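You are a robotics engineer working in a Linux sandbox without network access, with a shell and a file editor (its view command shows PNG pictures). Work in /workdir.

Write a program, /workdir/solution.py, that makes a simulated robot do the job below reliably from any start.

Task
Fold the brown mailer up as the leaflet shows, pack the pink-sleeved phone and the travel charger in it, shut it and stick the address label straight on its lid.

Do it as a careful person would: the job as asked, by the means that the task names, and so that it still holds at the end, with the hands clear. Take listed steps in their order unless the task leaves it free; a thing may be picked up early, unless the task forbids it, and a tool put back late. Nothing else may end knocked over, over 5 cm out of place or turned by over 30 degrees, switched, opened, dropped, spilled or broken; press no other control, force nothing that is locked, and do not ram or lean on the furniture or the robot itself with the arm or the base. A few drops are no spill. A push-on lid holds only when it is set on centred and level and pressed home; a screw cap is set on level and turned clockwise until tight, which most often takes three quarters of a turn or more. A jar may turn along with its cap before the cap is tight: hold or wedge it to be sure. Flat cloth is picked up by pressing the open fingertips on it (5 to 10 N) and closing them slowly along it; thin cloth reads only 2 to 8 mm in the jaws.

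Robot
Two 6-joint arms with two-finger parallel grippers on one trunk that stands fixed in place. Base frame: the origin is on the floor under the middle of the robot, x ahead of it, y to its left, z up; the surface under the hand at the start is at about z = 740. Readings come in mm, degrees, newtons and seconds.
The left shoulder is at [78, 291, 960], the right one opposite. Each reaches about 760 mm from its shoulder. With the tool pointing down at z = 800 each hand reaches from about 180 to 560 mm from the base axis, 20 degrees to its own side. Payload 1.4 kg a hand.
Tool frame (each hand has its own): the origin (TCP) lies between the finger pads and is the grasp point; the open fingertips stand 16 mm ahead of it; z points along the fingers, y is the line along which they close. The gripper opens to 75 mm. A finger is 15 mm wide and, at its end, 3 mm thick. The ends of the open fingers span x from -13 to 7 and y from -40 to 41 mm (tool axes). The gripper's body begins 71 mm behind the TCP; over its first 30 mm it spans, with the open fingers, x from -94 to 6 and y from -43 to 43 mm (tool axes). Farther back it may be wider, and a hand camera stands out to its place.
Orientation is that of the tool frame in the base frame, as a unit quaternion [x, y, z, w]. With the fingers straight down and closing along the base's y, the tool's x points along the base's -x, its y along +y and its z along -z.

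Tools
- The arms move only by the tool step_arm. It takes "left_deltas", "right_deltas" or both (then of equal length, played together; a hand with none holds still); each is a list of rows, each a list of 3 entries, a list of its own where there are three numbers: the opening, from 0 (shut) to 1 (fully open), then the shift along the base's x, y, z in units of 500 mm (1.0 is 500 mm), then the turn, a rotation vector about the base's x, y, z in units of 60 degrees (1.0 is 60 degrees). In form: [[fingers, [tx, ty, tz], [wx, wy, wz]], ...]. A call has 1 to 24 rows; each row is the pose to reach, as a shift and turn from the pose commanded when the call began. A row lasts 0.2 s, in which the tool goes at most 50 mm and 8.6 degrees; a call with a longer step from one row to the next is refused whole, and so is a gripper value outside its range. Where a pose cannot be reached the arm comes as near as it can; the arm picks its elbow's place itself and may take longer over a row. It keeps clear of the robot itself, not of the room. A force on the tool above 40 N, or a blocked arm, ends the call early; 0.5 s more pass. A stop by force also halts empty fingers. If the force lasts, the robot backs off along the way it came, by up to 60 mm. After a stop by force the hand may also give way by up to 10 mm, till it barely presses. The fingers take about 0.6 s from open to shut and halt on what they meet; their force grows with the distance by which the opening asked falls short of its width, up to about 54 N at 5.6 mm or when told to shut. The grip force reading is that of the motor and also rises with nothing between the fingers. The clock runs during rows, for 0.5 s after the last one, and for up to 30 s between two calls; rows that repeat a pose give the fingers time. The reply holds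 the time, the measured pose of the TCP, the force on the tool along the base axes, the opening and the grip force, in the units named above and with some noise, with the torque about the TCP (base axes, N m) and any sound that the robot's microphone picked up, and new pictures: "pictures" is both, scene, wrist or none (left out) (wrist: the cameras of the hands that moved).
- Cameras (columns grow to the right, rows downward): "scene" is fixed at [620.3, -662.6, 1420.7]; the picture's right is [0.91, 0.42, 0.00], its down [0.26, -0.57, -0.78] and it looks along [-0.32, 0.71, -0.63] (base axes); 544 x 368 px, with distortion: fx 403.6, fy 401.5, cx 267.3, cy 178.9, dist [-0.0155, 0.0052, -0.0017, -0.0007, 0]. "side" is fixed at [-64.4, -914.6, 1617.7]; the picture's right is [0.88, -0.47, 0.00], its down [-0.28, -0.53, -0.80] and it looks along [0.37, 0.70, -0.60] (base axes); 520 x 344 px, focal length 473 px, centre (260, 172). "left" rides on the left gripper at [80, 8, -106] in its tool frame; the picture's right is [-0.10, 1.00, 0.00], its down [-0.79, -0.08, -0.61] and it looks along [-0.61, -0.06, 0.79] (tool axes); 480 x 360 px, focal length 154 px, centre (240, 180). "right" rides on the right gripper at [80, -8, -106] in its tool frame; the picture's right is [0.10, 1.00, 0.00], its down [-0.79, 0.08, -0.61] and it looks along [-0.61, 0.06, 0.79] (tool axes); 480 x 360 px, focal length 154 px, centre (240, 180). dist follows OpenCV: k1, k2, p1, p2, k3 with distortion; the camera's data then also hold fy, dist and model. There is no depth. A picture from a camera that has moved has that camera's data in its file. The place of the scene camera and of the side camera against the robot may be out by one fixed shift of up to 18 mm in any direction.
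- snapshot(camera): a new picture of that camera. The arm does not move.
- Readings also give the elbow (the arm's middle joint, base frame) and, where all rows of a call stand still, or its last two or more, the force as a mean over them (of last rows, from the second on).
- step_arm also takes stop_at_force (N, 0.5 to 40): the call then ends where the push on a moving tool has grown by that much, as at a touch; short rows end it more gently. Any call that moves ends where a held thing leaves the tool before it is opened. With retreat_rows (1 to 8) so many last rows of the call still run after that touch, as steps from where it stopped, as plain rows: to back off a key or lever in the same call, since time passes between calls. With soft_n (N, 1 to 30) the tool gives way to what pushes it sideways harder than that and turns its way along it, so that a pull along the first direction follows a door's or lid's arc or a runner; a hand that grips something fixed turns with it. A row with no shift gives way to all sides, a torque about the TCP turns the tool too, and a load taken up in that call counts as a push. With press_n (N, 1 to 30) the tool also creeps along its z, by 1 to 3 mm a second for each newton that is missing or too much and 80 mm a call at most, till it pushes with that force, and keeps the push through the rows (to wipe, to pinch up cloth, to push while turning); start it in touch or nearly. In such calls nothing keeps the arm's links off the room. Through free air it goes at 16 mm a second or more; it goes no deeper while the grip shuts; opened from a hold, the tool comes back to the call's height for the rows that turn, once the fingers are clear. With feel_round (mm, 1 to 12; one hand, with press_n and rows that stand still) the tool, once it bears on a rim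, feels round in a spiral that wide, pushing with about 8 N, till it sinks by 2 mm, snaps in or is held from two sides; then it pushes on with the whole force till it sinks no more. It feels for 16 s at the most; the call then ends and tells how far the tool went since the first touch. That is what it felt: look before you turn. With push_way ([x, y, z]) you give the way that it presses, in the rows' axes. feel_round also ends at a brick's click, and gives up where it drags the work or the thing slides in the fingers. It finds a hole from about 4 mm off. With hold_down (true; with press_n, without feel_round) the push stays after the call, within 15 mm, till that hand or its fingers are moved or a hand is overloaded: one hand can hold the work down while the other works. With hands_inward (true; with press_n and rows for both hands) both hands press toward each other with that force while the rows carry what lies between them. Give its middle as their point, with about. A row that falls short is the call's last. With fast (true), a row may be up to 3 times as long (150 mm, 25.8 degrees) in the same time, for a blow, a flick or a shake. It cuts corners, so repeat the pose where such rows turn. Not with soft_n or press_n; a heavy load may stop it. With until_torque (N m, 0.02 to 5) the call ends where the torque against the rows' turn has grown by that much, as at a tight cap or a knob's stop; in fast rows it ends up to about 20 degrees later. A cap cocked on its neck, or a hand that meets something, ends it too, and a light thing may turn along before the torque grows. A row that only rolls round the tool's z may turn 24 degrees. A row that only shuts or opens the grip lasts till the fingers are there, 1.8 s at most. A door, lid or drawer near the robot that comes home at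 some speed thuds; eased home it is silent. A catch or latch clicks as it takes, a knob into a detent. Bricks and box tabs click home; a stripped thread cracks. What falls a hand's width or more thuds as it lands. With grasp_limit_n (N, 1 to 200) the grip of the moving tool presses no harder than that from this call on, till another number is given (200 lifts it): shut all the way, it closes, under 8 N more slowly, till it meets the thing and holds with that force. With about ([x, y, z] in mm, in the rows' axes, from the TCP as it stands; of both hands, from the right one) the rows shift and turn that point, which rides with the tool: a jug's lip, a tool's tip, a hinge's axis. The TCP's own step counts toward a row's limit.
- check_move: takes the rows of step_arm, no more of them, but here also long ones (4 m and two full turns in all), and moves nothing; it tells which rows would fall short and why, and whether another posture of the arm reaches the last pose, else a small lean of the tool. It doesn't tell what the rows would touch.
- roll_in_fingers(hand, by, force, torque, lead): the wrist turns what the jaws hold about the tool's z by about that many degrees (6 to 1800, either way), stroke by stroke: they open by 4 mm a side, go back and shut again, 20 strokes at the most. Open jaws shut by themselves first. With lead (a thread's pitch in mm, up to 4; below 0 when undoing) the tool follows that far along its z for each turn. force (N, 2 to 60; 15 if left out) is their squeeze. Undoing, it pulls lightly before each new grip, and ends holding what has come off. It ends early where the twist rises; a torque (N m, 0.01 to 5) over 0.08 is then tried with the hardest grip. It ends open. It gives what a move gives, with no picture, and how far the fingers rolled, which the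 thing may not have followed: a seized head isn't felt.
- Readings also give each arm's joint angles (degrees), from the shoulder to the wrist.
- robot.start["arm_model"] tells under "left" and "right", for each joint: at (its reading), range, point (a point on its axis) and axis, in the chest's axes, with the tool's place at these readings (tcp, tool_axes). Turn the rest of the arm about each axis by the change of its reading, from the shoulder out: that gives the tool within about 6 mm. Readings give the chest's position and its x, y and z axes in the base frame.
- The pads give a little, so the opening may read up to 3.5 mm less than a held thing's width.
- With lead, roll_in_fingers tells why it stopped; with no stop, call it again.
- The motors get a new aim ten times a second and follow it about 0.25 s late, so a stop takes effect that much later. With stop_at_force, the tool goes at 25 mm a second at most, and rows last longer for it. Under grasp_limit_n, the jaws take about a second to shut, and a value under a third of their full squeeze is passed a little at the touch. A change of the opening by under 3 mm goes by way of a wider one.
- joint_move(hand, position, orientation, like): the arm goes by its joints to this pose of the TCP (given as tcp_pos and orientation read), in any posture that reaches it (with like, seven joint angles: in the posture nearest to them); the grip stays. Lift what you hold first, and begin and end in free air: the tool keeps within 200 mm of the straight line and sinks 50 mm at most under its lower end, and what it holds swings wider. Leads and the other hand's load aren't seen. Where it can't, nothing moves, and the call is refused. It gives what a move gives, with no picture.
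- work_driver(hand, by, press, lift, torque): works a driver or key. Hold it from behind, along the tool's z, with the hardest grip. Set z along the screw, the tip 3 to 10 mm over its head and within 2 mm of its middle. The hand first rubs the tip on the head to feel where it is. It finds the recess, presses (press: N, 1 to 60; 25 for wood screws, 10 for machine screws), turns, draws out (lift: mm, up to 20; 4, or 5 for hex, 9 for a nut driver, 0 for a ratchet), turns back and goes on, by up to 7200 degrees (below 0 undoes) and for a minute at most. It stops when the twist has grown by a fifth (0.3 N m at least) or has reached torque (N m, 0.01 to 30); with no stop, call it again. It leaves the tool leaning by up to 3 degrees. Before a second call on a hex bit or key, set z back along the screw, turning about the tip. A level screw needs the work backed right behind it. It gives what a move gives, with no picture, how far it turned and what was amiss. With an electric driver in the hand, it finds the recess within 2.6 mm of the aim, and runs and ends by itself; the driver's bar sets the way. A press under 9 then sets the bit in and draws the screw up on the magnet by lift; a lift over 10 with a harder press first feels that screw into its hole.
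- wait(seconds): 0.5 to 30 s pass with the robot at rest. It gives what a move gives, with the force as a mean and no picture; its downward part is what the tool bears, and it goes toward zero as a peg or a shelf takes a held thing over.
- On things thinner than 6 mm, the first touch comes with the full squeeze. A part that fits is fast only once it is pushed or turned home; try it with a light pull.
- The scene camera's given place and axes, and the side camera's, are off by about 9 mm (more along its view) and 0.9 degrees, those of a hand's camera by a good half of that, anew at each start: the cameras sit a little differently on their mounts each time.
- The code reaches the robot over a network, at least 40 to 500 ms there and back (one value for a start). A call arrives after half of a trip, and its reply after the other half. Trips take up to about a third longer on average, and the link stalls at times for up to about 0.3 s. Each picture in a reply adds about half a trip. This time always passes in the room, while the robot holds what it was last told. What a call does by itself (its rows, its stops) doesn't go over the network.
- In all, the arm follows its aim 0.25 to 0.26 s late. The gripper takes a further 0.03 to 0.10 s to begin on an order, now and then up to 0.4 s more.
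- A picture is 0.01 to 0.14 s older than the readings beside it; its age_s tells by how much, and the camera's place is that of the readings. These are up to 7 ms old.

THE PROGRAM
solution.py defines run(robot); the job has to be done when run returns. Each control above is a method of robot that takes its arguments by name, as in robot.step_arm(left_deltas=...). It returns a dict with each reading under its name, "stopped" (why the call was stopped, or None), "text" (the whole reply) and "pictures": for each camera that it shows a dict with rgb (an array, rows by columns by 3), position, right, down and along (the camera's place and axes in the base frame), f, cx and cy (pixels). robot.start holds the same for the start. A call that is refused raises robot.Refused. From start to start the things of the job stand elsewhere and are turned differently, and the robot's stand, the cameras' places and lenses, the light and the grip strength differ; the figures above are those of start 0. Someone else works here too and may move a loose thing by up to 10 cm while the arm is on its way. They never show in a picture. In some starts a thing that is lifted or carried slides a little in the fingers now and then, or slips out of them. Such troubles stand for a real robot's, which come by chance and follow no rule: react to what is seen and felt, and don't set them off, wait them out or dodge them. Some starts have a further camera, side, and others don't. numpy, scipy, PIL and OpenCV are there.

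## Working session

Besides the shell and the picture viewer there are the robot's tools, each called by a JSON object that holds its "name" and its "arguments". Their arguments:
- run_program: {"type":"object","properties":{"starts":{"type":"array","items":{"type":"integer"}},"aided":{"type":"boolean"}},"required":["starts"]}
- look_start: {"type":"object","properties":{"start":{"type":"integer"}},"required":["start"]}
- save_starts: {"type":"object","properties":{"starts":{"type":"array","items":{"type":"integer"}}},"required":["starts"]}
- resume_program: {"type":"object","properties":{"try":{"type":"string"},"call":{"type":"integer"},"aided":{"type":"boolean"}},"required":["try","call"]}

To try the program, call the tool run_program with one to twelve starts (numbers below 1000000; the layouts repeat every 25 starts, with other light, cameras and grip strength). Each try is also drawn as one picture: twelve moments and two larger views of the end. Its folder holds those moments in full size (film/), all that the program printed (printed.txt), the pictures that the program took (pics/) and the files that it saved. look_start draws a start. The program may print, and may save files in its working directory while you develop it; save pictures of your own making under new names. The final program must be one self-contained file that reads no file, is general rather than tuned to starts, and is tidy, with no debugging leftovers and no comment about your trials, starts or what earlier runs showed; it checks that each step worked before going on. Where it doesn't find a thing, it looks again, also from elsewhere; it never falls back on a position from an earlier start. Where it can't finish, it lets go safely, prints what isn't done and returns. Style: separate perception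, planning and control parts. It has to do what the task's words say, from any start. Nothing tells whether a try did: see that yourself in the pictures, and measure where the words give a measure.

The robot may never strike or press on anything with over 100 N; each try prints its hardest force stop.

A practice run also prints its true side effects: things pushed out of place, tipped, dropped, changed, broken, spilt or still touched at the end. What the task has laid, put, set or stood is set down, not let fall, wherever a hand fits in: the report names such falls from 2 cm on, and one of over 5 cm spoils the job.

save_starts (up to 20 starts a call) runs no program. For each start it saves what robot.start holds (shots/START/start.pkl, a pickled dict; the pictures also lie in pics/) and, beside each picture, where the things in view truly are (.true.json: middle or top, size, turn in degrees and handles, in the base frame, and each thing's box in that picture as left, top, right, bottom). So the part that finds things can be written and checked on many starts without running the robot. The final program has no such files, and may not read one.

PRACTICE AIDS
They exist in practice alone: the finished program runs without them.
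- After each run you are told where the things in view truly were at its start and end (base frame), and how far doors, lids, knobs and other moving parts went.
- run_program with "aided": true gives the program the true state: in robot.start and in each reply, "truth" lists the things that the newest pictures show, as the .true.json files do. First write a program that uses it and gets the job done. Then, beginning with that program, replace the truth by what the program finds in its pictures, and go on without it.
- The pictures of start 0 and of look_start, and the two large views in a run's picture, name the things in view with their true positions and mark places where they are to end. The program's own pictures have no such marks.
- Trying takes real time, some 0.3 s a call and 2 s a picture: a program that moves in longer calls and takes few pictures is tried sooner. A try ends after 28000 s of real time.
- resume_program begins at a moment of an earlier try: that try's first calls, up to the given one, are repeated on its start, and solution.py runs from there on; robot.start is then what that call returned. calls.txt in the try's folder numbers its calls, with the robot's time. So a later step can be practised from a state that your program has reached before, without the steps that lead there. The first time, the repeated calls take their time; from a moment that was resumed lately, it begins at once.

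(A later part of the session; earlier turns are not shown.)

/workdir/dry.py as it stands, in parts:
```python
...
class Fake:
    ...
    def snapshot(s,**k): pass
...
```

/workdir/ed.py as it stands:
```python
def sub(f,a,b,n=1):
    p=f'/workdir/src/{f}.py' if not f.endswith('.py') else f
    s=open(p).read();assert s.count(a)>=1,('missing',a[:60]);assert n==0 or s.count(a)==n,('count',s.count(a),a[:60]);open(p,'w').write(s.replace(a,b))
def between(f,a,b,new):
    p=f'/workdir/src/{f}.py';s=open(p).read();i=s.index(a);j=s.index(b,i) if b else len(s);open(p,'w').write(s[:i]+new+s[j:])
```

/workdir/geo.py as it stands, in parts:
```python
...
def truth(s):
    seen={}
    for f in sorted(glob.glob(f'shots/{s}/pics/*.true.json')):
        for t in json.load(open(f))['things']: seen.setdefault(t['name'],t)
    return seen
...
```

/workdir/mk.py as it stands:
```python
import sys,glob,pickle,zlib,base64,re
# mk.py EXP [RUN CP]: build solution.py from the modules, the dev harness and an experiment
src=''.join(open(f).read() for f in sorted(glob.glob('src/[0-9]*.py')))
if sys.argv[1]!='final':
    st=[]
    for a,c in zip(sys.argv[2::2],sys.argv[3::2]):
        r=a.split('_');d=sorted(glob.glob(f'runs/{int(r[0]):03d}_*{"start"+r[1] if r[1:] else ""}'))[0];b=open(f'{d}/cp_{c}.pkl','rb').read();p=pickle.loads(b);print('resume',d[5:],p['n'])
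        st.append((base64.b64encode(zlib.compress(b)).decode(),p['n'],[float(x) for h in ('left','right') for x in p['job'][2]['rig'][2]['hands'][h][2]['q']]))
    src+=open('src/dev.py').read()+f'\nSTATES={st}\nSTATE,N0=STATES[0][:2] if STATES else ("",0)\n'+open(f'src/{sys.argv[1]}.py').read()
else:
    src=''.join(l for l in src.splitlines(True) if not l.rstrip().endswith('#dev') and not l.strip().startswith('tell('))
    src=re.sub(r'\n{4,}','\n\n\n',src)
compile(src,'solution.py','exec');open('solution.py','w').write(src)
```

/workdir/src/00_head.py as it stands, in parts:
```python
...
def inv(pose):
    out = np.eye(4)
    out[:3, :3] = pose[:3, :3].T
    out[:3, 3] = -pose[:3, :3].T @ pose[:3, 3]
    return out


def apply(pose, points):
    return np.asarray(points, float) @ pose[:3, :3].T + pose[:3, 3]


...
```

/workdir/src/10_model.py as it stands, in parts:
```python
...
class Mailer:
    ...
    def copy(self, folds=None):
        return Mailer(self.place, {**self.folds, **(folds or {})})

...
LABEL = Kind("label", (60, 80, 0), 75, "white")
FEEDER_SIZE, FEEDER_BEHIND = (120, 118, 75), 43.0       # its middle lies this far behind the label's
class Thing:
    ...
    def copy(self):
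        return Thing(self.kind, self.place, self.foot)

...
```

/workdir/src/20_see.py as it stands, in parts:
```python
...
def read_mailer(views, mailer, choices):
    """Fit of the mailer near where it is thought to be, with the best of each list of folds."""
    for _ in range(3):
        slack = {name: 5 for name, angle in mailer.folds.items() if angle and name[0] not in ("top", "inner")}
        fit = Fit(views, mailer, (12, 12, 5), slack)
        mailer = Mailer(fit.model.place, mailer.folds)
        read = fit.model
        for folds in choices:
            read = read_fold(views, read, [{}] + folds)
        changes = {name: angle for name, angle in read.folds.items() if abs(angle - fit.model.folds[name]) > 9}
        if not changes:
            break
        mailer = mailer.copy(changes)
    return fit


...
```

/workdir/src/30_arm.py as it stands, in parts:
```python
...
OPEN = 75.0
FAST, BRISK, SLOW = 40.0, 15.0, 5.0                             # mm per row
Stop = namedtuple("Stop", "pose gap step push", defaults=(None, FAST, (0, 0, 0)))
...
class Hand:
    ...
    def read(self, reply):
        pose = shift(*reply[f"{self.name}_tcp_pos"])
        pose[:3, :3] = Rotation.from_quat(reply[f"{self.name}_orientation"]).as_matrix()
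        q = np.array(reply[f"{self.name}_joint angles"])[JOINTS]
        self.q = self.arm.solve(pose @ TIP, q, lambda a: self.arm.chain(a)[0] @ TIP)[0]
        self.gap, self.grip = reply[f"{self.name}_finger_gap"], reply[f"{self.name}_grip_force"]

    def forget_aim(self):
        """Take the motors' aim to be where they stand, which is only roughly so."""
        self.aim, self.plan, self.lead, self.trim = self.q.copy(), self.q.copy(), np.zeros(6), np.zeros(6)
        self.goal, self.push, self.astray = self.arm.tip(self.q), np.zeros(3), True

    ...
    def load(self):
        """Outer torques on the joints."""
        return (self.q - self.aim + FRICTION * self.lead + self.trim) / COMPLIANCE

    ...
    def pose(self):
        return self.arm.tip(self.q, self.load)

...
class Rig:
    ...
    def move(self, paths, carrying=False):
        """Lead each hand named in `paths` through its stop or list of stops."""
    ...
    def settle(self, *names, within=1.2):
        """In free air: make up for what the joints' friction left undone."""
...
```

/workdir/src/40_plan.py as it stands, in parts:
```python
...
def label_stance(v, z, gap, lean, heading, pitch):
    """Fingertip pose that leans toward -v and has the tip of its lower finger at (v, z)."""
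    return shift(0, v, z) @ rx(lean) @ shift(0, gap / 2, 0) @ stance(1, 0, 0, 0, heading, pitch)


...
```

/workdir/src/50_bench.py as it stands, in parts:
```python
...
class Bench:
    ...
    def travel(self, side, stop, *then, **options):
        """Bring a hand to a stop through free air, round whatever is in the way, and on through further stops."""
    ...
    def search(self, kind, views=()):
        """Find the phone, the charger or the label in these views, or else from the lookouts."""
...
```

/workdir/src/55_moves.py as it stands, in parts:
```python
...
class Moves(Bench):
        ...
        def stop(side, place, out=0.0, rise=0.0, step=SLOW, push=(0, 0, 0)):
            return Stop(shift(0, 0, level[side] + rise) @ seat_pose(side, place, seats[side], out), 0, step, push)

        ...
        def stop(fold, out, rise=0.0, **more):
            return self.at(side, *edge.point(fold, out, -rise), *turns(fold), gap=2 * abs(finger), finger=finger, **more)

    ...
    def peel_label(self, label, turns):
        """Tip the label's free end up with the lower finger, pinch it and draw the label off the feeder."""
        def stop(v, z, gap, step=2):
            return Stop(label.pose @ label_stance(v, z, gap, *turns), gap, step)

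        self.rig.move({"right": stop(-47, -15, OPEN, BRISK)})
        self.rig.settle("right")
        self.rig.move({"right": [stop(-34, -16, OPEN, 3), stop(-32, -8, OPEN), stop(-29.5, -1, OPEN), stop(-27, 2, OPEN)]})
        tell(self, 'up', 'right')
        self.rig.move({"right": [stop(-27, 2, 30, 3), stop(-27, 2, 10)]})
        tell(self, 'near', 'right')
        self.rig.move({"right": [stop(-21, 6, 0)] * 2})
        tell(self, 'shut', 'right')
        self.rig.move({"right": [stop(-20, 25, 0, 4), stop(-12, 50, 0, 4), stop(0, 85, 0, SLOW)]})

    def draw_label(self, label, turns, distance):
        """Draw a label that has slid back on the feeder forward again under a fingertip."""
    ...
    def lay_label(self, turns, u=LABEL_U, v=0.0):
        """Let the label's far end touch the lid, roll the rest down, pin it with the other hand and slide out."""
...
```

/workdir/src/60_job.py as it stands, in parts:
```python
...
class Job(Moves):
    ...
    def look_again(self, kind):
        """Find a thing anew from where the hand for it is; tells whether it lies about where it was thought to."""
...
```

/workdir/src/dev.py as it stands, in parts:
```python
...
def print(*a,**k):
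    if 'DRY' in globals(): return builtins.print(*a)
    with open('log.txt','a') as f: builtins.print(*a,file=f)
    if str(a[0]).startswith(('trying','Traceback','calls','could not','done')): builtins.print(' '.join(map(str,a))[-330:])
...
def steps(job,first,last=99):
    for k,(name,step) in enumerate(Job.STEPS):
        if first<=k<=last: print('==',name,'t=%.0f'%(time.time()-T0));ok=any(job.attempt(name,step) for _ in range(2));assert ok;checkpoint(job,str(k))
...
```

```bash
cd /workdir && python3 - <<'E'
from ed import *
sub('55_moves','''        self.rig.move({"right": [stop(-21, 6, 0)] * 2})
''','''        for _ in range(3):
            self.rig.move({"right": [stop(-21, 6, 0)._replace(gap=gap) for gap in (5, 5, 0, 0)]})
            if self.rig["right"].grip > 15:
                break
''')
E
cat > src/x41.py <<'E'
def experiment(job,r):
    global tell
    for h in job.rig.hands.values(): h.read(r.start);h.forget_aim();h.opening=h.gap
    def L(tag):
        t=r.truth['address label'];builtins.print(tag,np.array(t['centre']),t['yaw'],t['tilt'],t['foot_top_z'],'g',job.rig['right'].gap,job.rig['right'].grip,job.rig['right'].force)
    tell=lambda job,tag,*a,**k:L(tag)
    turns=(25,90,0)
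    for k in range(3):
        label=job.search(LABEL);slid=apply(inv(job.feeder),label.pose[:3,3])[1]+FEEDER_BEHIND;builtins.print('slid',slid)
        if slid<5 or k==2: break
        job.draw_label(label,turns,slid);L('off')
    job.travel(1, Stop(label.pose @ label_stance(-58, 40, 50, *turns), 50));job.look_again(LABEL);label=job.things[LABEL]
    if slid<12:
        job.peel_label(label,turns);r.snapshot(camera='right');L('peeled')
E
python3 mk.py x41 85_20 0
```

```text
resume 085_start20 43
```

{"name": "resume_program", "arguments": {"try": "085_start20", "call": 75, "aided": true}}

```text
start 20: the program ran to its end; ended at 195 s after 18 calls; force stops 0; side effects: none; picture: runs/087_start20/film.png
truly, at the start (base frame, mm): brown mailer middle [459.0, -73.0, 741.0], turned -74.0 degrees; pink-sleeved phone middle [631.0, 177.0, 748.0], turned 47.0 degrees; brown mailer inside top [463.0, -72.0, 743.0], turned -74.0 degrees; travel charger middle [497.0, 285.0, 749.0], turned -159.0 degrees; address label middle [415.0, -405.0, 815.0], turned -89.0 degrees; brown mailer front wall middle [377.0, -97.0, 741.0], turned to 0.0 degrees (shut 90.0, open 0.0); brown mailer right front ear middle [412.0, -211.0, 741.0], turned to -0.0 degrees (shut 90.0, open 0.0); brown mailer left front ear middle [345.0, 19.0, 741.0], turned to -0.0 degrees (shut 90.0, open 0.0); brown mailer right outer wall middle [495.0, -195.0, 741.0], turned to -0.0 degrees (shut 90.0, open 0.0); brown mailer left outer wall middle [424.0, 50.0, 741.0], turned to -0.0 degrees (shut 90.0, open 0.0); brown mailer right wall top middle [504.0, -226.0, 741.0], turned to 0.0 degrees (shut 90.0, open 0.0); brown mailer left wall top middle [415.0, 81.0, 741.0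], turned to 0.0 degrees (shut 90.0, open 0.0); brown mailer back wall middle [542.0, -49.0, 741.0], turned to -0.0 degrees (shut 90.0, open 0.0); brown mailer right inner wall middle [513.0, -257.0, 741.0], turned to 0.0 degrees (shut 90.0, open 0.0); brown mailer left inner wall middle [406.0, 111.0, 741.0], turned to 0.0 degrees (shut 90.0, open 0.0); brown mailer right back ear middle [574.0, -164.0, 741.0], turned to 0.0 degrees (shut 90.0, open 0.0)
truly, at the end (base frame, mm): brown mailer middle [459.0, -73.0, 741.0], turned -74.0 degrees; pink-sleeved phone middle [631.0, 177.0, 748.0], turned 47.0 degrees; brown mailer inside top [463.0, -72.0, 743.0], turned -74.0 degrees; travel charger middle [497.0, 285.0, 749.0], turned -159.0 degrees; address label middle [343.0, -408.0, 740.0], turned -89.0 degrees; brown mailer right outer wall middle [495.0, -195.0, 741.0], turned to -0.0 degrees (shut 90.0, open 0.0); brown mailer right front ear middle [412.0, -211.0, 741.0], turned to -0.0 degrees (shut 90.0, open 0.0); brown mailer right wall top middle [504.0, -226.0, 741.0], turned to 0.0 degrees (shut 90.0, open 0.0); brown mailer left inner wall middle [406.0, 111.0, 741.0], turned to 0.0 degrees (shut 90.0, open 0.0); brown mailer right inner wall middle [513.0, -257.0, 741.0], turned to 0.0 degrees (shut 90.0, open 0.0); brown mailer left wall top middle [415.0, 81.0, 741.0], turned to 0.0 degrees (shut 90.0, open 0.0); brown mailer front wall middle [377.0, -97.0, 741.0], turned to 0.0 degrees (shut 90.0, open 0.0); brown mailer right back ear middle [574.0, -164.0, 741.0], turned to 0.0 degrees (shut 90.0, open 0.0); brown mailer left back ear middle [507.0, 66.0, 741.0], turned to 0.0 degrees (shut 90.0, open 0.0); brown mailer left outer wall middle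 [424.0, 50.0, 741.0], turned to -0.0 degrees (shut 90.0, open 0.0); brown mailer back wall middle [542.0, -49.0, 741.0], turned to -0.0 degrees (shut 90.0, open 0.0)
truly, parts that move: brown mailer front wall turns from 90 (shut) to 0 (open) degrees: 0 at the start, 0 to 0 on the way, 0 at the end; brown mailer right front ear turns from 90 (shut) to 0 (open) degrees: -0 at the start, -0 to -0 on the way, -0 at the end; brown mailer left front ear turns from 90 (shut) to 0 (open) degrees: -0 at the start, -0 to -0 on the way, -0 at the end; brown mailer right outer wall turns from 90 (shut) to 0 (open) degrees: -0 at the start, -0 to -0 on the way, -0 at the end; brown mailer left outer wall turns from 90 (shut) to 0 (open) degrees: -0 at the start, -0 to -0 on the way, -0 at the end; brown mailer right wall top turns from 90 (shut) to 0 (open) degrees: 0 at the start, 0 to 0 on the way, 0 at the end; brown mailer left wall top turns from 90 (shut) to 0 (open) degrees: 0 at the start, 0 to 0 on the way, 0 at the end; brown mailer back wall turns from 90 (shut) to 0 (open) degrees: -0 at the start, -0 to -0 on the way, -0 at the end
Traceback run:2452 experiment:2467 search:1375 Trouble('the label is nowhere to be seen')
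calls 61 real 39
```

```bash
cd /workdir && cat > src/x41.py <<'E'
def experiment(job,r):
    global tell
    steps(job,0,0)
    def L(tag):
        t=r.truth['address label'];builtins.print(tag,np.array(t['centre']),t['yaw'],t['tilt'],t['foot_top_z'],'g',job.rig['right'].gap,job.rig['right'].grip,job.rig['right'].force)
    tell=lambda job,tag,*a,**k:L(tag)
    turns=(25,90,0);label=job.search(LABEL)
    job.travel(1, Stop(label.pose @ label_stance(-58, 40, 50, *turns), 50));job.look_again(LABEL);label=job.things[LABEL]
    def stop(v, z, gap=OPEN, step=2):
        return Stop(label.pose @ label_stance(v, z, gap, *turns), gap, step)
    job.rig.move({"right": stop(-47, -15, OPEN, BRISK)})
    job.rig.settle("right")
    job.rig.move({"right": [stop(-34, -16, OPEN, 3), stop(-31, -8), stop(-28, 0), stop(-24, 6), stop(-20, 9)]});L('up')
    for g in (30,22,16,12,8):
        job.rig.move({"right":[stop(-17,12,g,4),stop(-10,14,g,4),stop(-20,9,40,4)]});L(g)
        if r.truth['address label']['foot_top_z'][1]<819: break
    job.rig.move({"right":stop(-30,50,40,BRISK)})
    for k in range(3):
        label=job.search(LABEL);slid=apply(inv(job.feeder),label.pose[:3,3])[1]+FEEDER_BEHIND;builtins.print('slid',slid)
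        if slid<5 or k==2: break
        job.draw_label(label,turns,slid);L('off')
    job.travel(1, Stop(label.pose @ label_stance(-58, 40, 50, *turns), 50));job.look_again(LABEL);label=job.things[LABEL]
    if slid<12:
        job.peel_label(label,turns);r.snapshot(camera='right');L('peeled')
E
python3 mk.py x41
```

```text
(no output)
```

{"name": "run_program", "arguments": {"starts": [45,20], "aided": true}}

```text
start 45: the program ran to its end; ended at 205 s after 81 calls; force stops 0; side effects: none; picture: runs/088_start45/film.png
truly, at the start (base frame, mm): brown mailer middle [459.0, -73.0, 741.0], turned -74.0 degrees; pink-sleeved phone middle [631.0, 177.0, 748.0], turned 47.0 degrees; brown mailer inside top [463.0, -72.0, 743.0], turned -74.0 degrees; travel charger middle [497.0, 285.0, 749.0], turned -159.0 degrees; address label middle [415.0, -404.0, 815.0], turned -89.0 degrees; brown mailer left inner wall middle [406.0, 111.0, 741.0], turned to 0.0 degrees (shut 90.0, open 0.0); brown mailer left front ear middle [345.0, 19.0, 741.0], turned to -0.0 degrees (shut 90.0, open 0.0); brown mailer left wall top middle [415.0, 81.0, 741.0], turned to 0.0 degrees (shut 90.0, open 0.0); brown mailer left outer wall middle [424.0, 50.0, 741.0], turned to -0.0 degrees (shut 90.0, open 0.0); brown mailer front wall middle [378.0, -96.0, 741.0], turned to 0.0 degrees (shut 90.0, open 0.0); brown mailer right front ear middle [412.0, -211.0, 741.0], turned to -0.0 degrees (shut 90.0, open 0.0); brown mailer left back ear middle [507.0, 66.0, 741.0], turned to 0.0 degrees (shut 90.0, open 0.0); brown mailer right outer wall middle [495.0, -195.0, 741.0], turned to -0.0 degrees (shut 90.0, open 0.0); brown mailer right wall top middle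 [504.0, -226.0, 741.0], turned to 0.0 degrees (shut 90.0, open 0.0); brown mailer right inner wall middle [513.0, -257.0, 741.0], turned to 0.0 degrees (shut 90.0, open 0.0); brown mailer back wall middle [542.0, -49.0, 741.0], turned to -0.0 degrees (shut 90.0, open 0.0)
truly, at the end (base frame, mm): brown mailer middle [459.0, -73.0, 741.0], turned -74.0 degrees; pink-sleeved phone middle [631.0, 177.0, 748.0], turned 47.0 degrees; brown mailer inside top [463.0, -72.0, 743.0], turned -74.0 degrees; travel charger middle [497.0, 285.0, 749.0], turned -159.0 degrees; address label middle [429.0, -403.0, 815.0], turned -90.0 degrees; label feeder middle [458.0, -404.0, 777.0], turned -89.0 degrees; brown mailer right front ear middle [412.0, -211.0, 741.0], turned to -0.0 degrees (shut 90.0, open 0.0); brown mailer right inner wall middle [513.0, -257.0, 741.0], turned to 0.0 degrees (shut 90.0, open 0.0); brown mailer right wall top middle [504.0, -226.0, 741.0], turned to 0.0 degrees (shut 90.0, open 0.0); brown mailer right outer wall middle [495.0, -195.0, 741.0], turned to -0.0 degrees (shut 90.0, open 0.0); brown mailer left inner wall middle [406.0, 111.0, 741.0], turned to 0.0 degrees (shut 90.0, open 0.0); brown mailer left wall top middle [415.0, 81.0, 741.0], turned to 0.0 degrees (shut 90.0, open 0.0); brown mailer left outer wall middle [424.0, 50.0, 741.0], turned to -0.0 degrees (shut 90.0, open 0.0); brown mailer left front ear middle [345.0, 19.0, 741.0], turned to -0.0 degrees (shut 90.0, open 0.0); brown mailer right back ear middle [574.0, -164.0, 741.0], turned to 0.0 degrees (shut 90.0, open 0.0); brown mailer front wall middle [378.0, -96.0, 741.0], turned to 0.0 degrees (shut 90.0, open 0.0)
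truly, parts that move: brown mailer left inner wall turns from 90 (shut) to 0 (open) degrees: 0 at the start, 0 to 0 on the way, 0 at the end; brown mailer left front ear turns from 90 (shut) to 0 (open) degrees: -0 at the start, -0 to -0 on the way, -0 at the end; brown mailer left wall top turns from 90 (shut) to 0 (open) degrees: 0 at the start, 0 to 0 on the way, 0 at the end; brown mailer left outer wall turns from 90 (shut) to 0 (open) degrees: -0 at the start, -0 to -0 on the way, -0 at the end; brown mailer front wall turns from 90 (shut) to 0 (open) degrees: 0 at the start, 0 to 0 on the way, 0 at the end; brown mailer right front ear turns from 90 (shut) to 0 (open) degrees: -0 at the start, -0 to -0 on the way, -0 at the end; brown mailer left back ear turns from 90 (shut) to 0 (open) degrees: 0 at the start, 0 to 0 on the way, 0 at the end; brown mailer right outer wall turns from 90 (shut) to 0 (open) degrees: -0 at the start, -0 to -0 on the way, -0 at the end
up [ 420. -404.  826.] -89.0 0 [815.0, 836.0] g 75.1 0.0 [ 1.2 -0.3 -0.9]
30 [ 420. -404.  826.] -90.0 2 [815.0, 837.0] g 39.9 0.1 [ 0.4 -0.   0.3]
22 [ 419. -404.  826.] -90.0 6 [815.0, 838.0] g 39.9 0.1 [ 0.8 -0.2 -0.2]
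16 [ 419. -404.  825.] -89.0 0 [815.0, 835.0] g 39.6 0.1 [-0.   0.1  1.2]
12 [ 422. -406.  826.] -90.0 15 [815.0, 837.0] g 39.6 0.1 [-0.2  0.3  1.4]
8 [ 429. -403.  815.] -90.0 1 [815.0, 816.0] g 39.8 0.0 [ 0.2 -0.1  0.8]
slid 14.705241480746565
on [ 429. -403.  815.] -90.0 0 [815.0, 816.0] g 0.1 42.5 [ 1.2 -0.6 -4. ]
drawn [ 429. -403.  815.] -90.0 0 [815.0, 816.0] g 0.1 42.0 [-1.7  0.2 -1.4]
off [ 429. -403.  815.] -90.0 0 [815.0, 816.0] g 0.1 41.9 [-0.4 -0.1  0.3]
slid 14.863355523060306
on [ 429. -403.  816.] -90.0 0 [815.0, 816.0] g 0.0 40.5 [ 1.  -0.7 -3.7]
drawn [ 429. -403.  815.] -90.0 0 [815.0, 816.0] g 0.0 40.5 [-2.6  0.4  0. ]
off [ 429. -403.  815.] -90.0 0 [815.0, 816.0] g 0.0 40.8 [-0.2 -0.   0.2]
slid 14.80618831521565
calls 81 real 158

start 20: the program ran to its end; ended at 193 s after 86 calls; force stops 0; side effects: post label is still touched; picture: runs/088_start20/film.png
truly, at the start (base frame, mm): brown mailer middle [459.0, -73.0, 741.0], turned -74.0 degrees; pink-sleeved phone middle [631.0, 177.0, 748.0], turned 47.0 degrees; brown mailer inside top [463.0, -72.0, 743.0], turned -74.0 degrees; travel charger middle [497.0, 285.0, 749.0], turned -159.0 degrees; address label middle [415.0, -405.0, 815.0], turned -89.0 degrees; brown mailer front wall middle [377.0, -97.0, 741.0], turned to 0.0 degrees (shut 90.0, open 0.0); brown mailer right front ear middle [412.0, -211.0, 741.0], turned to -0.0 degrees (shut 90.0, open 0.0); brown mailer left front ear middle [345.0, 19.0, 741.0], turned to -0.0 degrees (shut 90.0, open 0.0); brown mailer right outer wall middle [495.0, -195.0, 741.0], turned to -0.0 degrees (shut 90.0, open 0.0); brown mailer left outer wall middle [424.0, 50.0, 741.0], turned to -0.0 degrees (shut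 90.0, open 0.0); brown mailer right wall top middle [504.0, -226.0, 741.0], turned to 0.0 degrees (shut 90.0, open 0.0); brown mailer left wall top middle [415.0, 81.0, 741.0], turned to 0.0 degrees (shut 90.0, open 0.0); brown mailer back wall middle [542.0, -49.0, 741.0], turned to -0.0 degrees (shut 90.0, open 0.0); brown mailer right inner wall middle [513.0, -257.0, 741.0], turned to 0.0 degrees (shut 90.0, open 0.0); brown mailer left inner wall middle [406.0, 111.0, 741.0], turned to 0.0 degrees (shut 90.0, open 0.0); brown mailer right back ear middle [574.0, -164.0, 741.0], turned to 0.0 degrees (shut 90.0, open 0.0)
truly, at the end (base frame, mm): brown mailer middle [459.0, -73.0, 741.0], turned -74.0 degrees; pink-sleeved phone middle [631.0, 177.0, 748.0], turned 47.0 degrees; brown mailer inside top [463.0, -72.0, 743.0], turned -74.0 degrees; travel charger middle [497.0, 285.0, 749.0], turned -159.0 degrees; address label middle [434.0, -407.0, 880.0], turned -90.0 degrees; label feeder middle [458.0, -404.0, 777.0], turned -90.0 degrees; brown mailer right inner wall middle [513.0, -257.0, 741.0], turned to 0.0 degrees (shut 90.0, open 0.0); brown mailer right front ear middle [412.0, -211.0, 741.0], turned to -0.0 degrees (shut 90.0, open 0.0); brown mailer right wall top middle [504.0, -226.0, 741.0], turned to 0.0 degrees (shut 90.0, open 0.0); brown mailer left inner wall middle [406.0, 111.0, 741.0], turned to 0.0 degrees (shut 90.0, open 0.0); brown mailer right outer wall middle [495.0, -195.0, 741.0], turned to -0.0 degrees (shut 90.0, open 0.0); brown mailer left wall top middle [415.0, 81.0, 741.0], turned to 0.0 degrees (shut 90.0, open 0.0); brown mailer left outer wall middle [424.0, 50.0, 741.0], turned to -0.0 degrees (shut 90.0, open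 0.0); brown mailer left front ear middle [345.0, 19.0, 741.0], turned to -0.0 degrees (shut 90.0, open 0.0); pink polishing cloth middle [690.0, -494.0, 758.0]; brown mailer right back ear middle [574.0, -164.0, 741.0], turned to 0.0 degrees (shut 90.0, open 0.0)
truly, parts that move: brown mailer front wall turns from 90 (shut) to 0 (open) degrees: 0 at the start, 0 to 0 on the way, 0 at the end; brown mailer right front ear turns from 90 (shut) to 0 (open) degrees: -0 at the start, -0 to -0 on the way, -0 at the end; brown mailer left front ear turns from 90 (shut) to 0 (open) degrees: -0 at the start, -0 to -0 on the way, -0 at the end; brown mailer right outer wall turns from 90 (shut) to 0 (open) degrees: -0 at the start, -0 to -0 on the way, -0 at the end; brown mailer left outer wall turns from 90 (shut) to 0 (open) degrees: -0 at the start, -0 to -0 on the way, -0 at the end; brown mailer right wall top turns from 90 (shut) to 0 (open) degrees: 0 at the start, 0 to 0 on the way, 0 at the end; brown mailer left wall top turns from 90 (shut) to 0 (open) degrees: 0 at the start, 0 to 0 on the way, 0 at the end; brown mailer back wall turns from 90 (shut) to 0 (open) degrees: -0 at the start, -0 to -0 on the way, -0 at the end
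up [ 421. -404.  827.] -89.0 0 [815.0, 839.0] g 74.7 0.0 [ 0.   0.2 -0. ]
30 [ 421. -404.  827.] -89.0 0 [815.0, 838.0] g 39.8 0.1 [-0.2  0.1  0.3]
22 [ 421. -404.  827.] -89.0 0 [815.0, 838.0] g 40.3 0.0 [-0.4  0.1  0.5]
16 [ 422. -404.  827.] -89.0 1 [815.0, 839.0] g 40.3 0.0 [ 0.1 -0.1  0.2]
12 [ 422. -404.  827.] -89.0 0 [815.0, 838.0] g 40.1 0.1 [-1.   0.5  1.6]
8 [ 422. -404.  826.] -89.0 0 [815.0, 838.0] g 40.0 0.1 [-0.8  0.4  1.4]
slid 9.01947149984477
on [ 425. -404.  816.] -89.0 1 [815.0, 816.0] g 0.1 40.8 [ 0.7 -0.4 -3.3]
drawn [ 425. -404.  815.] -89.0 0 [815.0, 816.0] g 0.1 40.7 [-2.2  0.3 -0.5]
off [ 425. -404.  815.] -89.0 0 [815.0, 816.0] g 0.1 40.7 [ 0.1 -0.4 -0.7]
slid 9.460623906263663
on [ 425. -404.  815.] -89.0 0 [815.0, 816.0] g 0.0 41.8 [ 1.7 -0.6 -4.8]
drawn [ 425. -404.  815.] -89.0 0 [815.0, 816.0] g 0.0 42.0 [-1.3  0.2 -1.8]
off [ 425. -404.  815.] -89.0 0 [815.0, 816.0] g 0.0 42.3 [-0.1 -0.2  0.1]
slid 9.518601858526836
up [ 428. -404.  824.] -89.0 0 [815.0, 832.0] g 75.0 0.0 [ 0.9 -0.  -0.8]
near [ 433. -403.  826.] -89.0 6 [815.0, 837.0] g 8.0 0.1 [-0.  -0.3 -0.7]
shut [ 434. -405.  828.] -90.0 4 [815.0, 842.0] g 0.4 55.1 [ 0.7 -0.8 -1.8]
peeled [ 434. -407.  880.] -90.0 67 [843.0, 917.0] g 0.5 55.0 [-0.2  0.2  0.2]
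calls 86 real 158
```

```bash
cd /workdir && python3 - <<'E'
from ed import *
between('55_moves','''    def draw_label(self''','''    def lay_label(self''','')
E
grep -n "" runs/082_start47/log.txt | sed -n '/pack the phone/,/fold the lid/p' | cut -c1-170 | head -70; grep -n -A28 "^def grasps" src/40_plan.py; grep -n "LEANS" src/*.py | head
```

```text
168:== pack the phone and the charger t=903
169:pinch r[45.5 -58.8 47.1] e[0.5 -0.6 -0.5] F[-0.1 0.2 -0. ] g2 | 403,28,743 -91 t1 fw=88
170:carried r[46.2 -57.1 47.4] e[1.2 1. -0.2] F[-0.1 0.1 -0.2] g2 | 401,22,743 -66 t1 
171:FIT#398 [401.9 19.5 -65.3] in516 sh0.93 fo0.78 d[ 0.9 -2.5 0.7] lfe=80(90) lwt=90(84) liw=90(95) row=95(90) rwt=90(84) riw=90(96)
172:   again phone [0.1 1.1 0.3] 80 1.0 1.0
173:grip l[-318. 52.8 4.3] e[-0.6 -3.6 -1.7] F[-0.2 0.2 1.5] g56 | 401,22,741 -66 t0 
174:low l[-5.9 -4. 12.6] e[-5.9 -3. -6.4] F[0.3 0.1 2.1] g56 | 
175:set l[-6. -4.5 7.9] e[-6. -3.5 -1.1] F[0.4 0.3 -1.8] g56 | 
176:   again phone [-1.9  0.6  0.1] 80 1.0 1.0
177:FIT#418 [401.6 19.4 -65.3] in510 sh0.94 fo0.76 d[ 0.6 -2.6 0.7] lfe=81(90) lwt=90(84) liw=90(95) rfe=85(90) row=95(90) rwt=90(84) riw=90(96)
178:   packed phone [-1.3 -2.2  3. ] 0.06823594436596636
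179:   again charger [-1.3  5.2 -0.4] 11 0.5 0.14
180:   found charger [ 586.2  264.  -164.7] 58 1.68
181:   again charger [6.2 1.7 0.6] 7 0.64 0.09
182:   found charger [ 613.   267.  -167.4] 80 1.56
183:   again charger [-1.1  5.5 -0.9] 6 0.5 0.07
184:   found charger [ 576.1  268.2 -164.4] 58 1.53
185:   again charger [12.6  3.8  1.2] 6 1.0 0.07
186:   found charger [ 612.9  266.9 -167.3] 80 1.54
187:   again charger [-1.1  5.1 -0. ] 9 0.5 0.11
188:   found charger [ 580.9  267.7 -165.3] 58 1.6
189:   again charger [1.  0.3 0. ] 8 1.0 0.1
190:   found charger [ 612.7  267.  -167. ] 80 1.55
191:could not pack the phone and the charger: the charger could not be moved
192:FIT#448 [401.1 20.9 -65. ] in511 sh0.94 fo0.75 d[ 0.1 -1.1 1. ] lfe=83(90) lwt=90(84) liw=90(95) rfe=85(90) rbe=85(89) row=94(90) rwt=90(84) riw=90(96)
193:   again charger [-0.9  3.8  0.6] 12 0.5 0.15
194:   found charger [ 612.3  267.1 -167. ] 80 1.55
195:   again charger [-1.   0.9  2.1] 80 1.0 1.0
196:grip l[-135.1 291.6 4.3] e[0.3 -3.2 -3.7] F[-0.2 -0. 0.8] g37 | 
197:low l[-213.5 125.7 15.2] e[-0.8 -3. -2.8] F[0.2 0.2 0.7] g37 | 
198:set l[-216.8 122.3 4. ] e[-4.1 -6.4 -4. ] F[0.3 0.1 -0.5] g37 | 
199:   again charger [-4.3  2.1  0.6] 80 1.0 1.0
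200:FIT#472 [400.4 20.6 -65.3] in510 sh0.93 fo0.76 d[-0.6 -1.4 0.7] lfe=84(90) lwt=90(84) liw=90(95) rfe=85(90) rbe=85(89) row=95(90) rwt=90(84) riw=90(96)
201:   packed charger [-216.9  125.5    0. ] -69.13181822408787
202:   again charger [ 0.3  1.3 -0.2] 74 0.93 0.93
203:grip l[-217.9 126.5 4.8] e[0.1 0.2 -3.2] F[-0.3 -0.1 1.4] g37 | 
204:low l[-1.1 -1.8 34.9] e[-1.1 -0.8 -3.1] F[0. -0.2 0.9] g37 | 
205:set l[-4.7 -4.1 24.4] e[-4.7 -3.1 -3.6] F[0.2 0. -1. ] g37 | 
206:   again charger [-1.9  3.2 -0.7] 77 0.96 0.96
207:FIT#492 [400.8 21.6 -65.4] in488 sh0.91 fo0.71 d[-0.2 -0.4 0.6] lfe=84(90) lwt=90(84) liw=90(95) rfe=85(90) rbe=85(89) row=94(90) rwt=90(84) riw=90(96)
208:   packed charger [-3.  -2.2 20. ] -0.5650065356886671
209:CP 5 492
210:== fold the lid's wings t=1083
198:def grasps(kind, leans=((5, 0),)):
199-    """Fingertip poses, in a thing's own frame, that take it across its width from either end."""
200-    return [rz(end) @ stance(-1, 0, 0, kind.size[2] - 11, 90, pitch, roll) for pitch, roll in leans for end in (0, 180)]
201-
202-
203-LEANS = sorted(((pitch, roll) for pitch in (5, 20, 35, 50) for roll in (0, -12, 12, -24, 24)), key=lambda l: l[0] + 3 * abs(l[1]))
204-
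205-
206-def parking_places(table, taken, thing):
207-    """Places clear of the `taken` cells where the left hand can leave a thing, the handiest first."""
208-    free = ((table.room > 16) & (GRID[..., 0] > table.edge + 12) & ~taken).astype(np.float32)
209-    span = np.linalg.norm(GRID - SHOULDERS[0], axis=-1)
210-    cost = (np.abs(span - 350) + 0.3 * np.abs(GRID[..., 1] - thing.place[1]) + 2 * np.maximum(90 - table.room, 0)
211-            + 3 * np.maximum(GRID[..., 1] + 130 - table.left, 0))
212-    places = []
213-    for yaw in range(-180, 0, 15):
214-        crowded = 1 - cv2.filter2D(free, -1, stencil([rectangle(thing.kind.size[0] + 8, 84)], yaw))
215-        total = cost + 5000 * crowded + 1e4 * (GRID[..., 1] < 100)
216-        places.append((total.min() + abs(yaw + 135) / 3, (*GRID[np.unravel_index(total.argmin(), total.shape)], yaw)))
217-    return [place for _, place in sorted(places)]
218-
219-
220-def footprint(polygons, margin):
221-    return cv2.distanceTransform((paint(polygons) == 0).astype(np.uint8), cv2.DIST_L2, 5) * CELL <= margin
src/40_plan.py:203:LEANS = sorted(((pitch, roll) for pitch in (5, 20, 35, 50) for roll in (0, -12, 12, -24, 24)), key=lambda l: l[0] + 3 * abs(l[1]))
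src/60_job.py:88:        if not self.transfer(kind, [Thing(kind, np.add(place, (0, 0, end))) for place in places[:8] for end in (0, 180)], LEANS, 50):
src/60_job.py:215:                if not self.transfer(kind, goals, LEANS[:1], CARRY_HEIGHT):
src/x39.py:3:    thing=job.things[CHARGER];grasp=next(g for g in grasps(CHARGER,LEANS) if job.can_grasp(thing,g))
```

```bash
cd /workdir && python3 - <<'E'
import cv2,glob,json,numpy as np,pickle
L=pickle.load(open('runs/082_start47/log.pkl','rb'))
ims=[]
for e in L:
    if 419<=e['n']<=456 and e['f']=='snapshot':
        for k,p in e['o']['pictures'].items():
            if k=='left' and (e['n']<430 or e['n']>448):
                im=cv2.cvtColor(p['rgb'],cv2.COLOR_RGB2BGR).copy();cv2.putText(im,'%d %s'%(e['n'],np.round(p['position'])),(5,15),0,.5,(0,255,255),1);ims.append(im)
ims=ims[:9]
while len(ims)%3: ims.append(np.zeros_like(ims[0]))
cv2.imwrite('/workdir/v/a.png',np.vstack([np.hstack(ims[i:i+3]) for i in range(0,len(ims),3)]))
E
```

```text
(no output)
```

View /workdir/v/a.png

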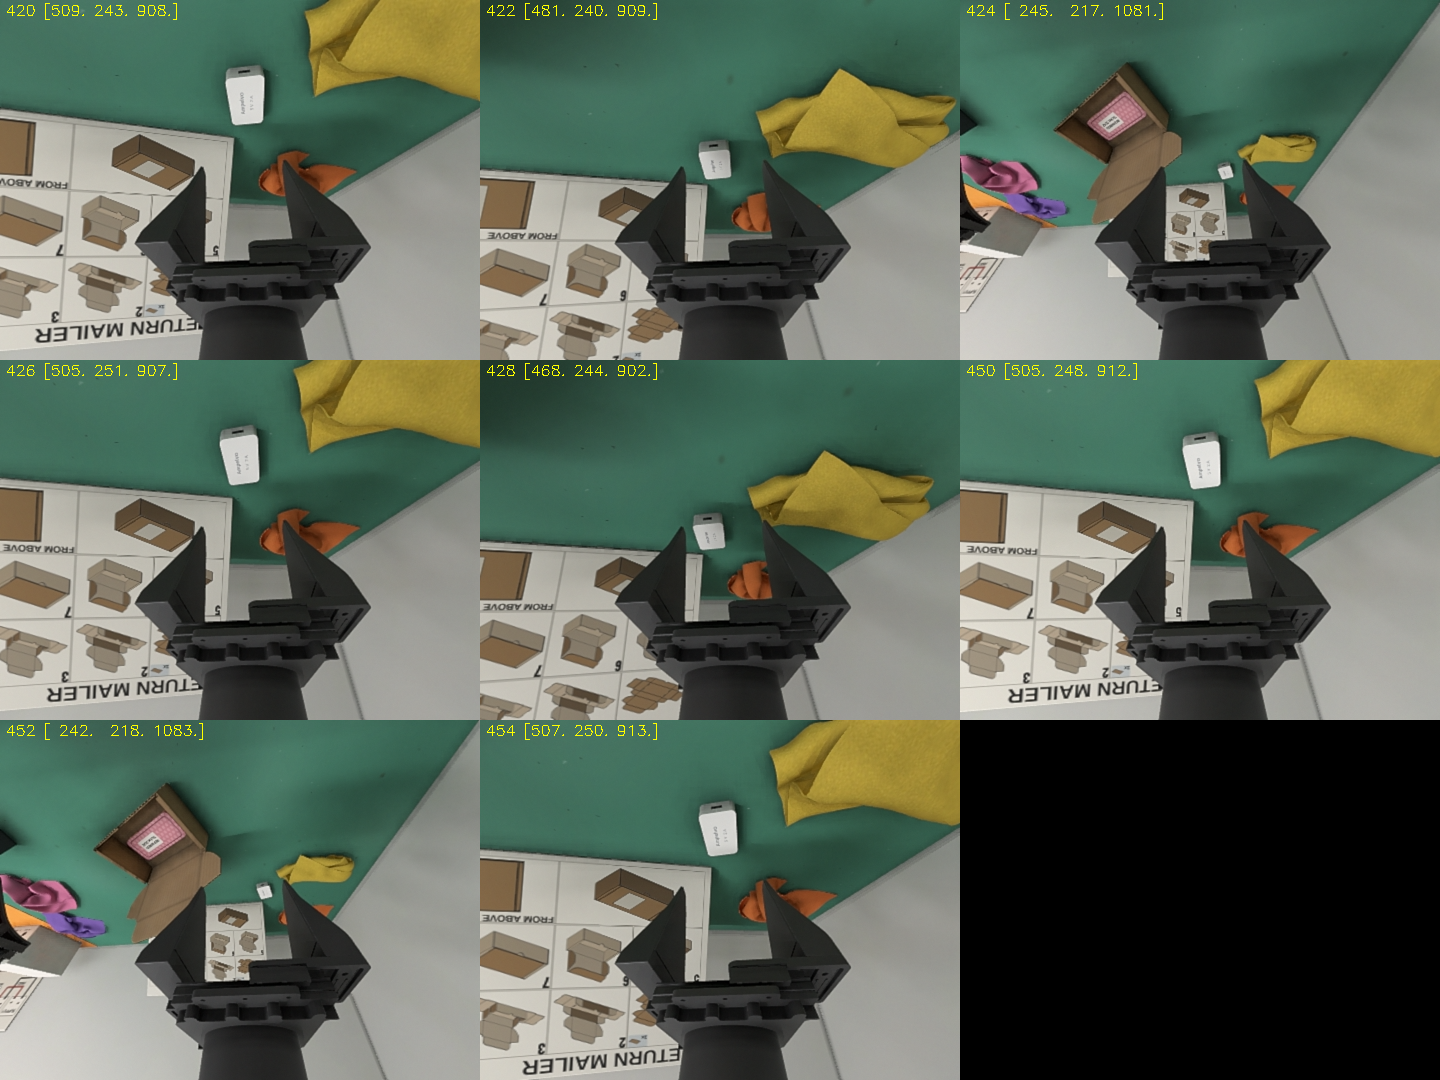

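```bash
cd /workdir && python3 - <<'E'
import numpy as np,pickle
np.set_printoptions(precision=1,suppress=True,linewidth=200)
L=pickle.load(open('runs/082_start47/log.pkl','rb'))
print(np.array(L[0]['o']['arm_model']['left']['range']).T)
for e in L:
    if 417<=e['n']<=456 and not 430<e['n']<448:
        o=e['o']
        if e['f']=='snapshot':
            for k,p in o['pictures'].items():
                if k=='left': print(e['n'],'snap',o.get('t'),np.array(p['position']),np.array(p['along'])*100,p.get('age_s'))
        else: print(e['n'],e['f'],o['t'],np.array(o['left_tcp_pos']),np.array(o['left_joint angles']),np.array(o['left_force']),[l for l in o['text'].split('\n') if l and not l.startswith(('stops so','t:','left_','right_','chest','left joints','right joints','truth','picture'))])
E
```

```text
[[-148.  -88.    0.    2.  -88.    2. -118.]
 [ 173.  118.    0.  175.   88.  178.  118.]]
417 snap None [ 285.3  274.4 1006.6] [ 60.5 -29.  -74.1] 0.05
419 step_arm 975.6 [614.1 269.5 832.2] [ 3.4 74.4  0.  19.5 68.8 96.1 20. ] [1.9 0.  0.1] []
420 snap None [509.3 243.2 907.8] [ 81.2  18.6 -55.3] 0.049
421 step_arm 978.7 [591.  266.  836.2] [ 4.  57.8  0.  51.2 52.5 96.2 20.5] [-3.3  0.6 -1. ] []
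422 snap None [480.6 239.6 909.1] [ 81.1  18.7 -55.4] 0.028
423 step_arm 982.4 [345.1 213.4 993.2] [16.2  4.3  0.  96.2 68.2 93.5 18. ] [ 1.2 -0.7  0.5] []
424 snap None [ 244.7  217.4 1081.4] [ 76.   -3.4 -64.9] 0.027
425 step_arm 987.0 [607.7 272.  826.2] [ 3.2 75.2  0.  19.  70.2 95.4 17.1] [-1.  -0.8  0.5] []
426 snap None [505.1 251.2 907.2] [ 80.4  15.2 -57.5] 0.041
427 step_arm 990.2 [577.7 270.8 829. ] [ 3.6 55.1  0.  57.7 49.8 96.3 20.5] [ 1.8  0.3 -0.3] []
428 snap None [467.5 244.4 901.6] [ 79.7  19.4 -57.1] 0.026
429 step_arm 993.9 [343.7 216.1 993.4] [15.9  4.   0.  96.5 68.3 93.6 17.6] [ 0.7 -0.1  1.5] []
430 snap None [ 244.3  219.4 1081.9] [ 76.   -3.3 -64.9] 0.028
449 step_arm 1025.2 [606.5 270.3 829.4] [ 3.4 72.6  0.  23.5 68.1 95.5 17.9] [-1.9  0.1  0.2] []
450 snap None [505.2 247.6 911.6] [ 81.1  15.8 -56.3] 0.052
451 step_arm 1029.0 [343.5 215.  996.5] [16.1  3.6  0.  96.3 68.5 93.7 18.1] [ 0.3 -0.4  0.6] []
452 snap None [ 242.2  218.  1083.1] [ 76.1  -2.9 -64.8] 0.03
453 step_arm 1034.0 [612.5 272.2 834.2] [ 3.2 70.6  0.  26.6 65.  95.6 17.5] [0.1 0.5 1.2] []
454 snap None [507.4 250.  912.7] [ 82.5  15.7 -54.2] 0.037
455 step_arm 1035.8 [611.2 271.5 784.2] [ 3.3 70.6  0.  38.  54.3 96.3 20.1] [ 2.7 -0.5  0.1] []
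456 step_arm 1036.7 [611.5 269.8 782.9] [ 3.3 71.4  0.  36.7 55.  95.8 19.7] [ 1.4 -0.3  0. ] []
```

```bash
cd /workdir && cat dv.py | head -40; cat t72.py; python3 - <<'E'
from dv import *
E
```

```text
import pickle,glob
for f in ['00_head','10_model','20_see','30_arm','40_plan','45_route']: exec(open(f'/workdir/src/{f}.py').read())
np.set_printoptions(precision=1,suppress=True,linewidth=200)
def rlog(n,s=None): return pickle.load(open(sorted(glob.glob(f'/workdir/runs/{n:03d}_start{"*" if s is None else s}'))[0]+'/log.pkl','rb'))
def tool(o,h):
    T=shift(*o[h+'_tcp_pos']);T[:3,:3]=Rotation.from_quat(o[h+'_orientation']).as_matrix();return T
def draw(view,mailer,con=None,k=2):
    I=cv2.resize((255*(view.rgb[...,::-1]/255.)**.75).astype(np.uint8),None,fx=k,fy=k,interpolation=cv2.INTER_CUBIC)
    P=lambda p:tuple(np.round(((p+.5)*k-.5)*8).astype(int).tolist())
    for ol in mailer.outlines():
        for a,b in zip(ol,np.roll(ol,-1,0)):
            pts=a+(b-a)*np.linspace(0,1,12)[:,None];ok=view.sees(pts,-100);px=view.project(pts[ok])
            for p,q in zip(px,px[1:]): cv2.line(I,P(p),P(q),(255,80,0),1,cv2.LINE_AA,3)
    if con is not None:
        for p in con.edges[con.found]: cv2.circle(I,P(p),10,(0,0,255),-1,cv2.LINE_AA,3)
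    return I[::-1,::-1].copy() if view.name in HANDS else I
def sheet(ims,cols,f='/workdir/v/a.png'):
    h=max(i.shape[0] for i in ims);w=max(i.shape[1] for i in ims)
    ims=[np.pad(i,((0,h-i.shape[0]),(0,w-i.shape[1]),(0,0))) for i in ims]
    while len(ims)%cols: ims.append(ims[0]*0)
    cv2.imwrite(f,np.vstack([np.hstack(ims[k:k+cols]) for k in range(0,len(ims),cols)]))
def views(n,s=None,cam=None):
    "all snapshots of a run as (call, View, reply)"
    for e in rlog(n,s):
        if 'left_tcp_pos' in e['o']: last=e['o']
        if e['f']=='snapshot':
            for c,p in e['o']['pictures'].items():
                if cam in (None,c):
                    V=View(c,p)
                    if c in HANDS: V.pivot=np.array(last[c+'_tcp_pos'])
                    yield e['n'],V,{**last,**e['o']}
def calibrated(n,s,count=9):
    "views of a run with poses calibrated against the true blank"
    L=rlog(n,s);st=L[0]['o'];b=[t for t in st['truth'] if t['name']=='brown mailer'][0];M=Mailer((*b['centre'][:2],b['yaw']));out=[]
    for h in HANDS:
        H=Hand(h,st);S=[];Vs=list(views(n,s,h))
        for k,V,o in Vs:
            H.read(o);V.read,V.q=V.pose,H.q;V.pose=H.arm.camera(H.q,V.read)
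            if len(S)<count:
                c=align(V,M)
# planning dry run per layout: first slide (with parking) and packing; prints the least room to the left wall
exec(open('scan.py').read())
print0=print
def left_edge(edge,room):
    rows=(GRID[:,0,0]>edge+40)&(GRID[:,0,0]<edge+140)
    return np.median(GRID[0,::-1,1][(room[rows]>0)[:,::-1].argmax(1)])
G['print']=lambda *a,**k:None
Bench.inspect=lambda s,*a:s.park(-1,1);Job.look_again=lambda *a:True;Bench.search=lambda s,k,*a:s.things[k];Rig.look=lambda *a:None
_m=Rig.move
def mv(self,paths,**o):
    for name,s in paths.items():
        if name=='left' and JOB.table:
            H=self[name]
            for q,g in H.rows([s] if isinstance(s,Stop) else s)[0][::2]:
                c,r=balls(H.arm,q,g);REC['wall']=min(REC['wall'],JOB.table.left-(c[:,1]+r).max())
    _m(self,paths,**o)
    if sys._getframe(1).f_code.co_name=='pick' and self['left'].gap==0: self['left'].gap=sys._getframe(1).f_locals['thing'].kind.size[1]
Rig.move=mv
_p=Moves.put
def put(self,thing,grasp,h): OUT.append('%s%s'%(thing.kind.name[0],thing.place));_p(self,thing,grasp,h)
Moves.put=put
Moves.shove=lambda self,cage,places:setattr(self.mailer,'place',np.array([*places[-1][:2],wrap(places[-1][2])]))
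for s in map(int,sys.argv[1:] or range(25)):
    edge,room,blank,goods=MAPS[s];OUT=[];REC['wall']=999
    def act(job):
        T=object.__new__(Table);T.edge,T.room,T.left=edge,room.astype(np.float32),left_edge(edge,room);job.table=T
        job.things={k:Thing(k,goods[k.name]) for k in (PHONE,CHARGER,LABEL)}
        job.bring('front');OUT.append('|');job.mailer=Mailer(stations(T,job.feeder)['packing'],F4);job.pack()
    r=attempt(act,blank,{},goods['label'])
    print0(s,'left %.0f wall %.0f'%(JOB.table.left,REC['wall']),*OUT,r,flush=True)
```

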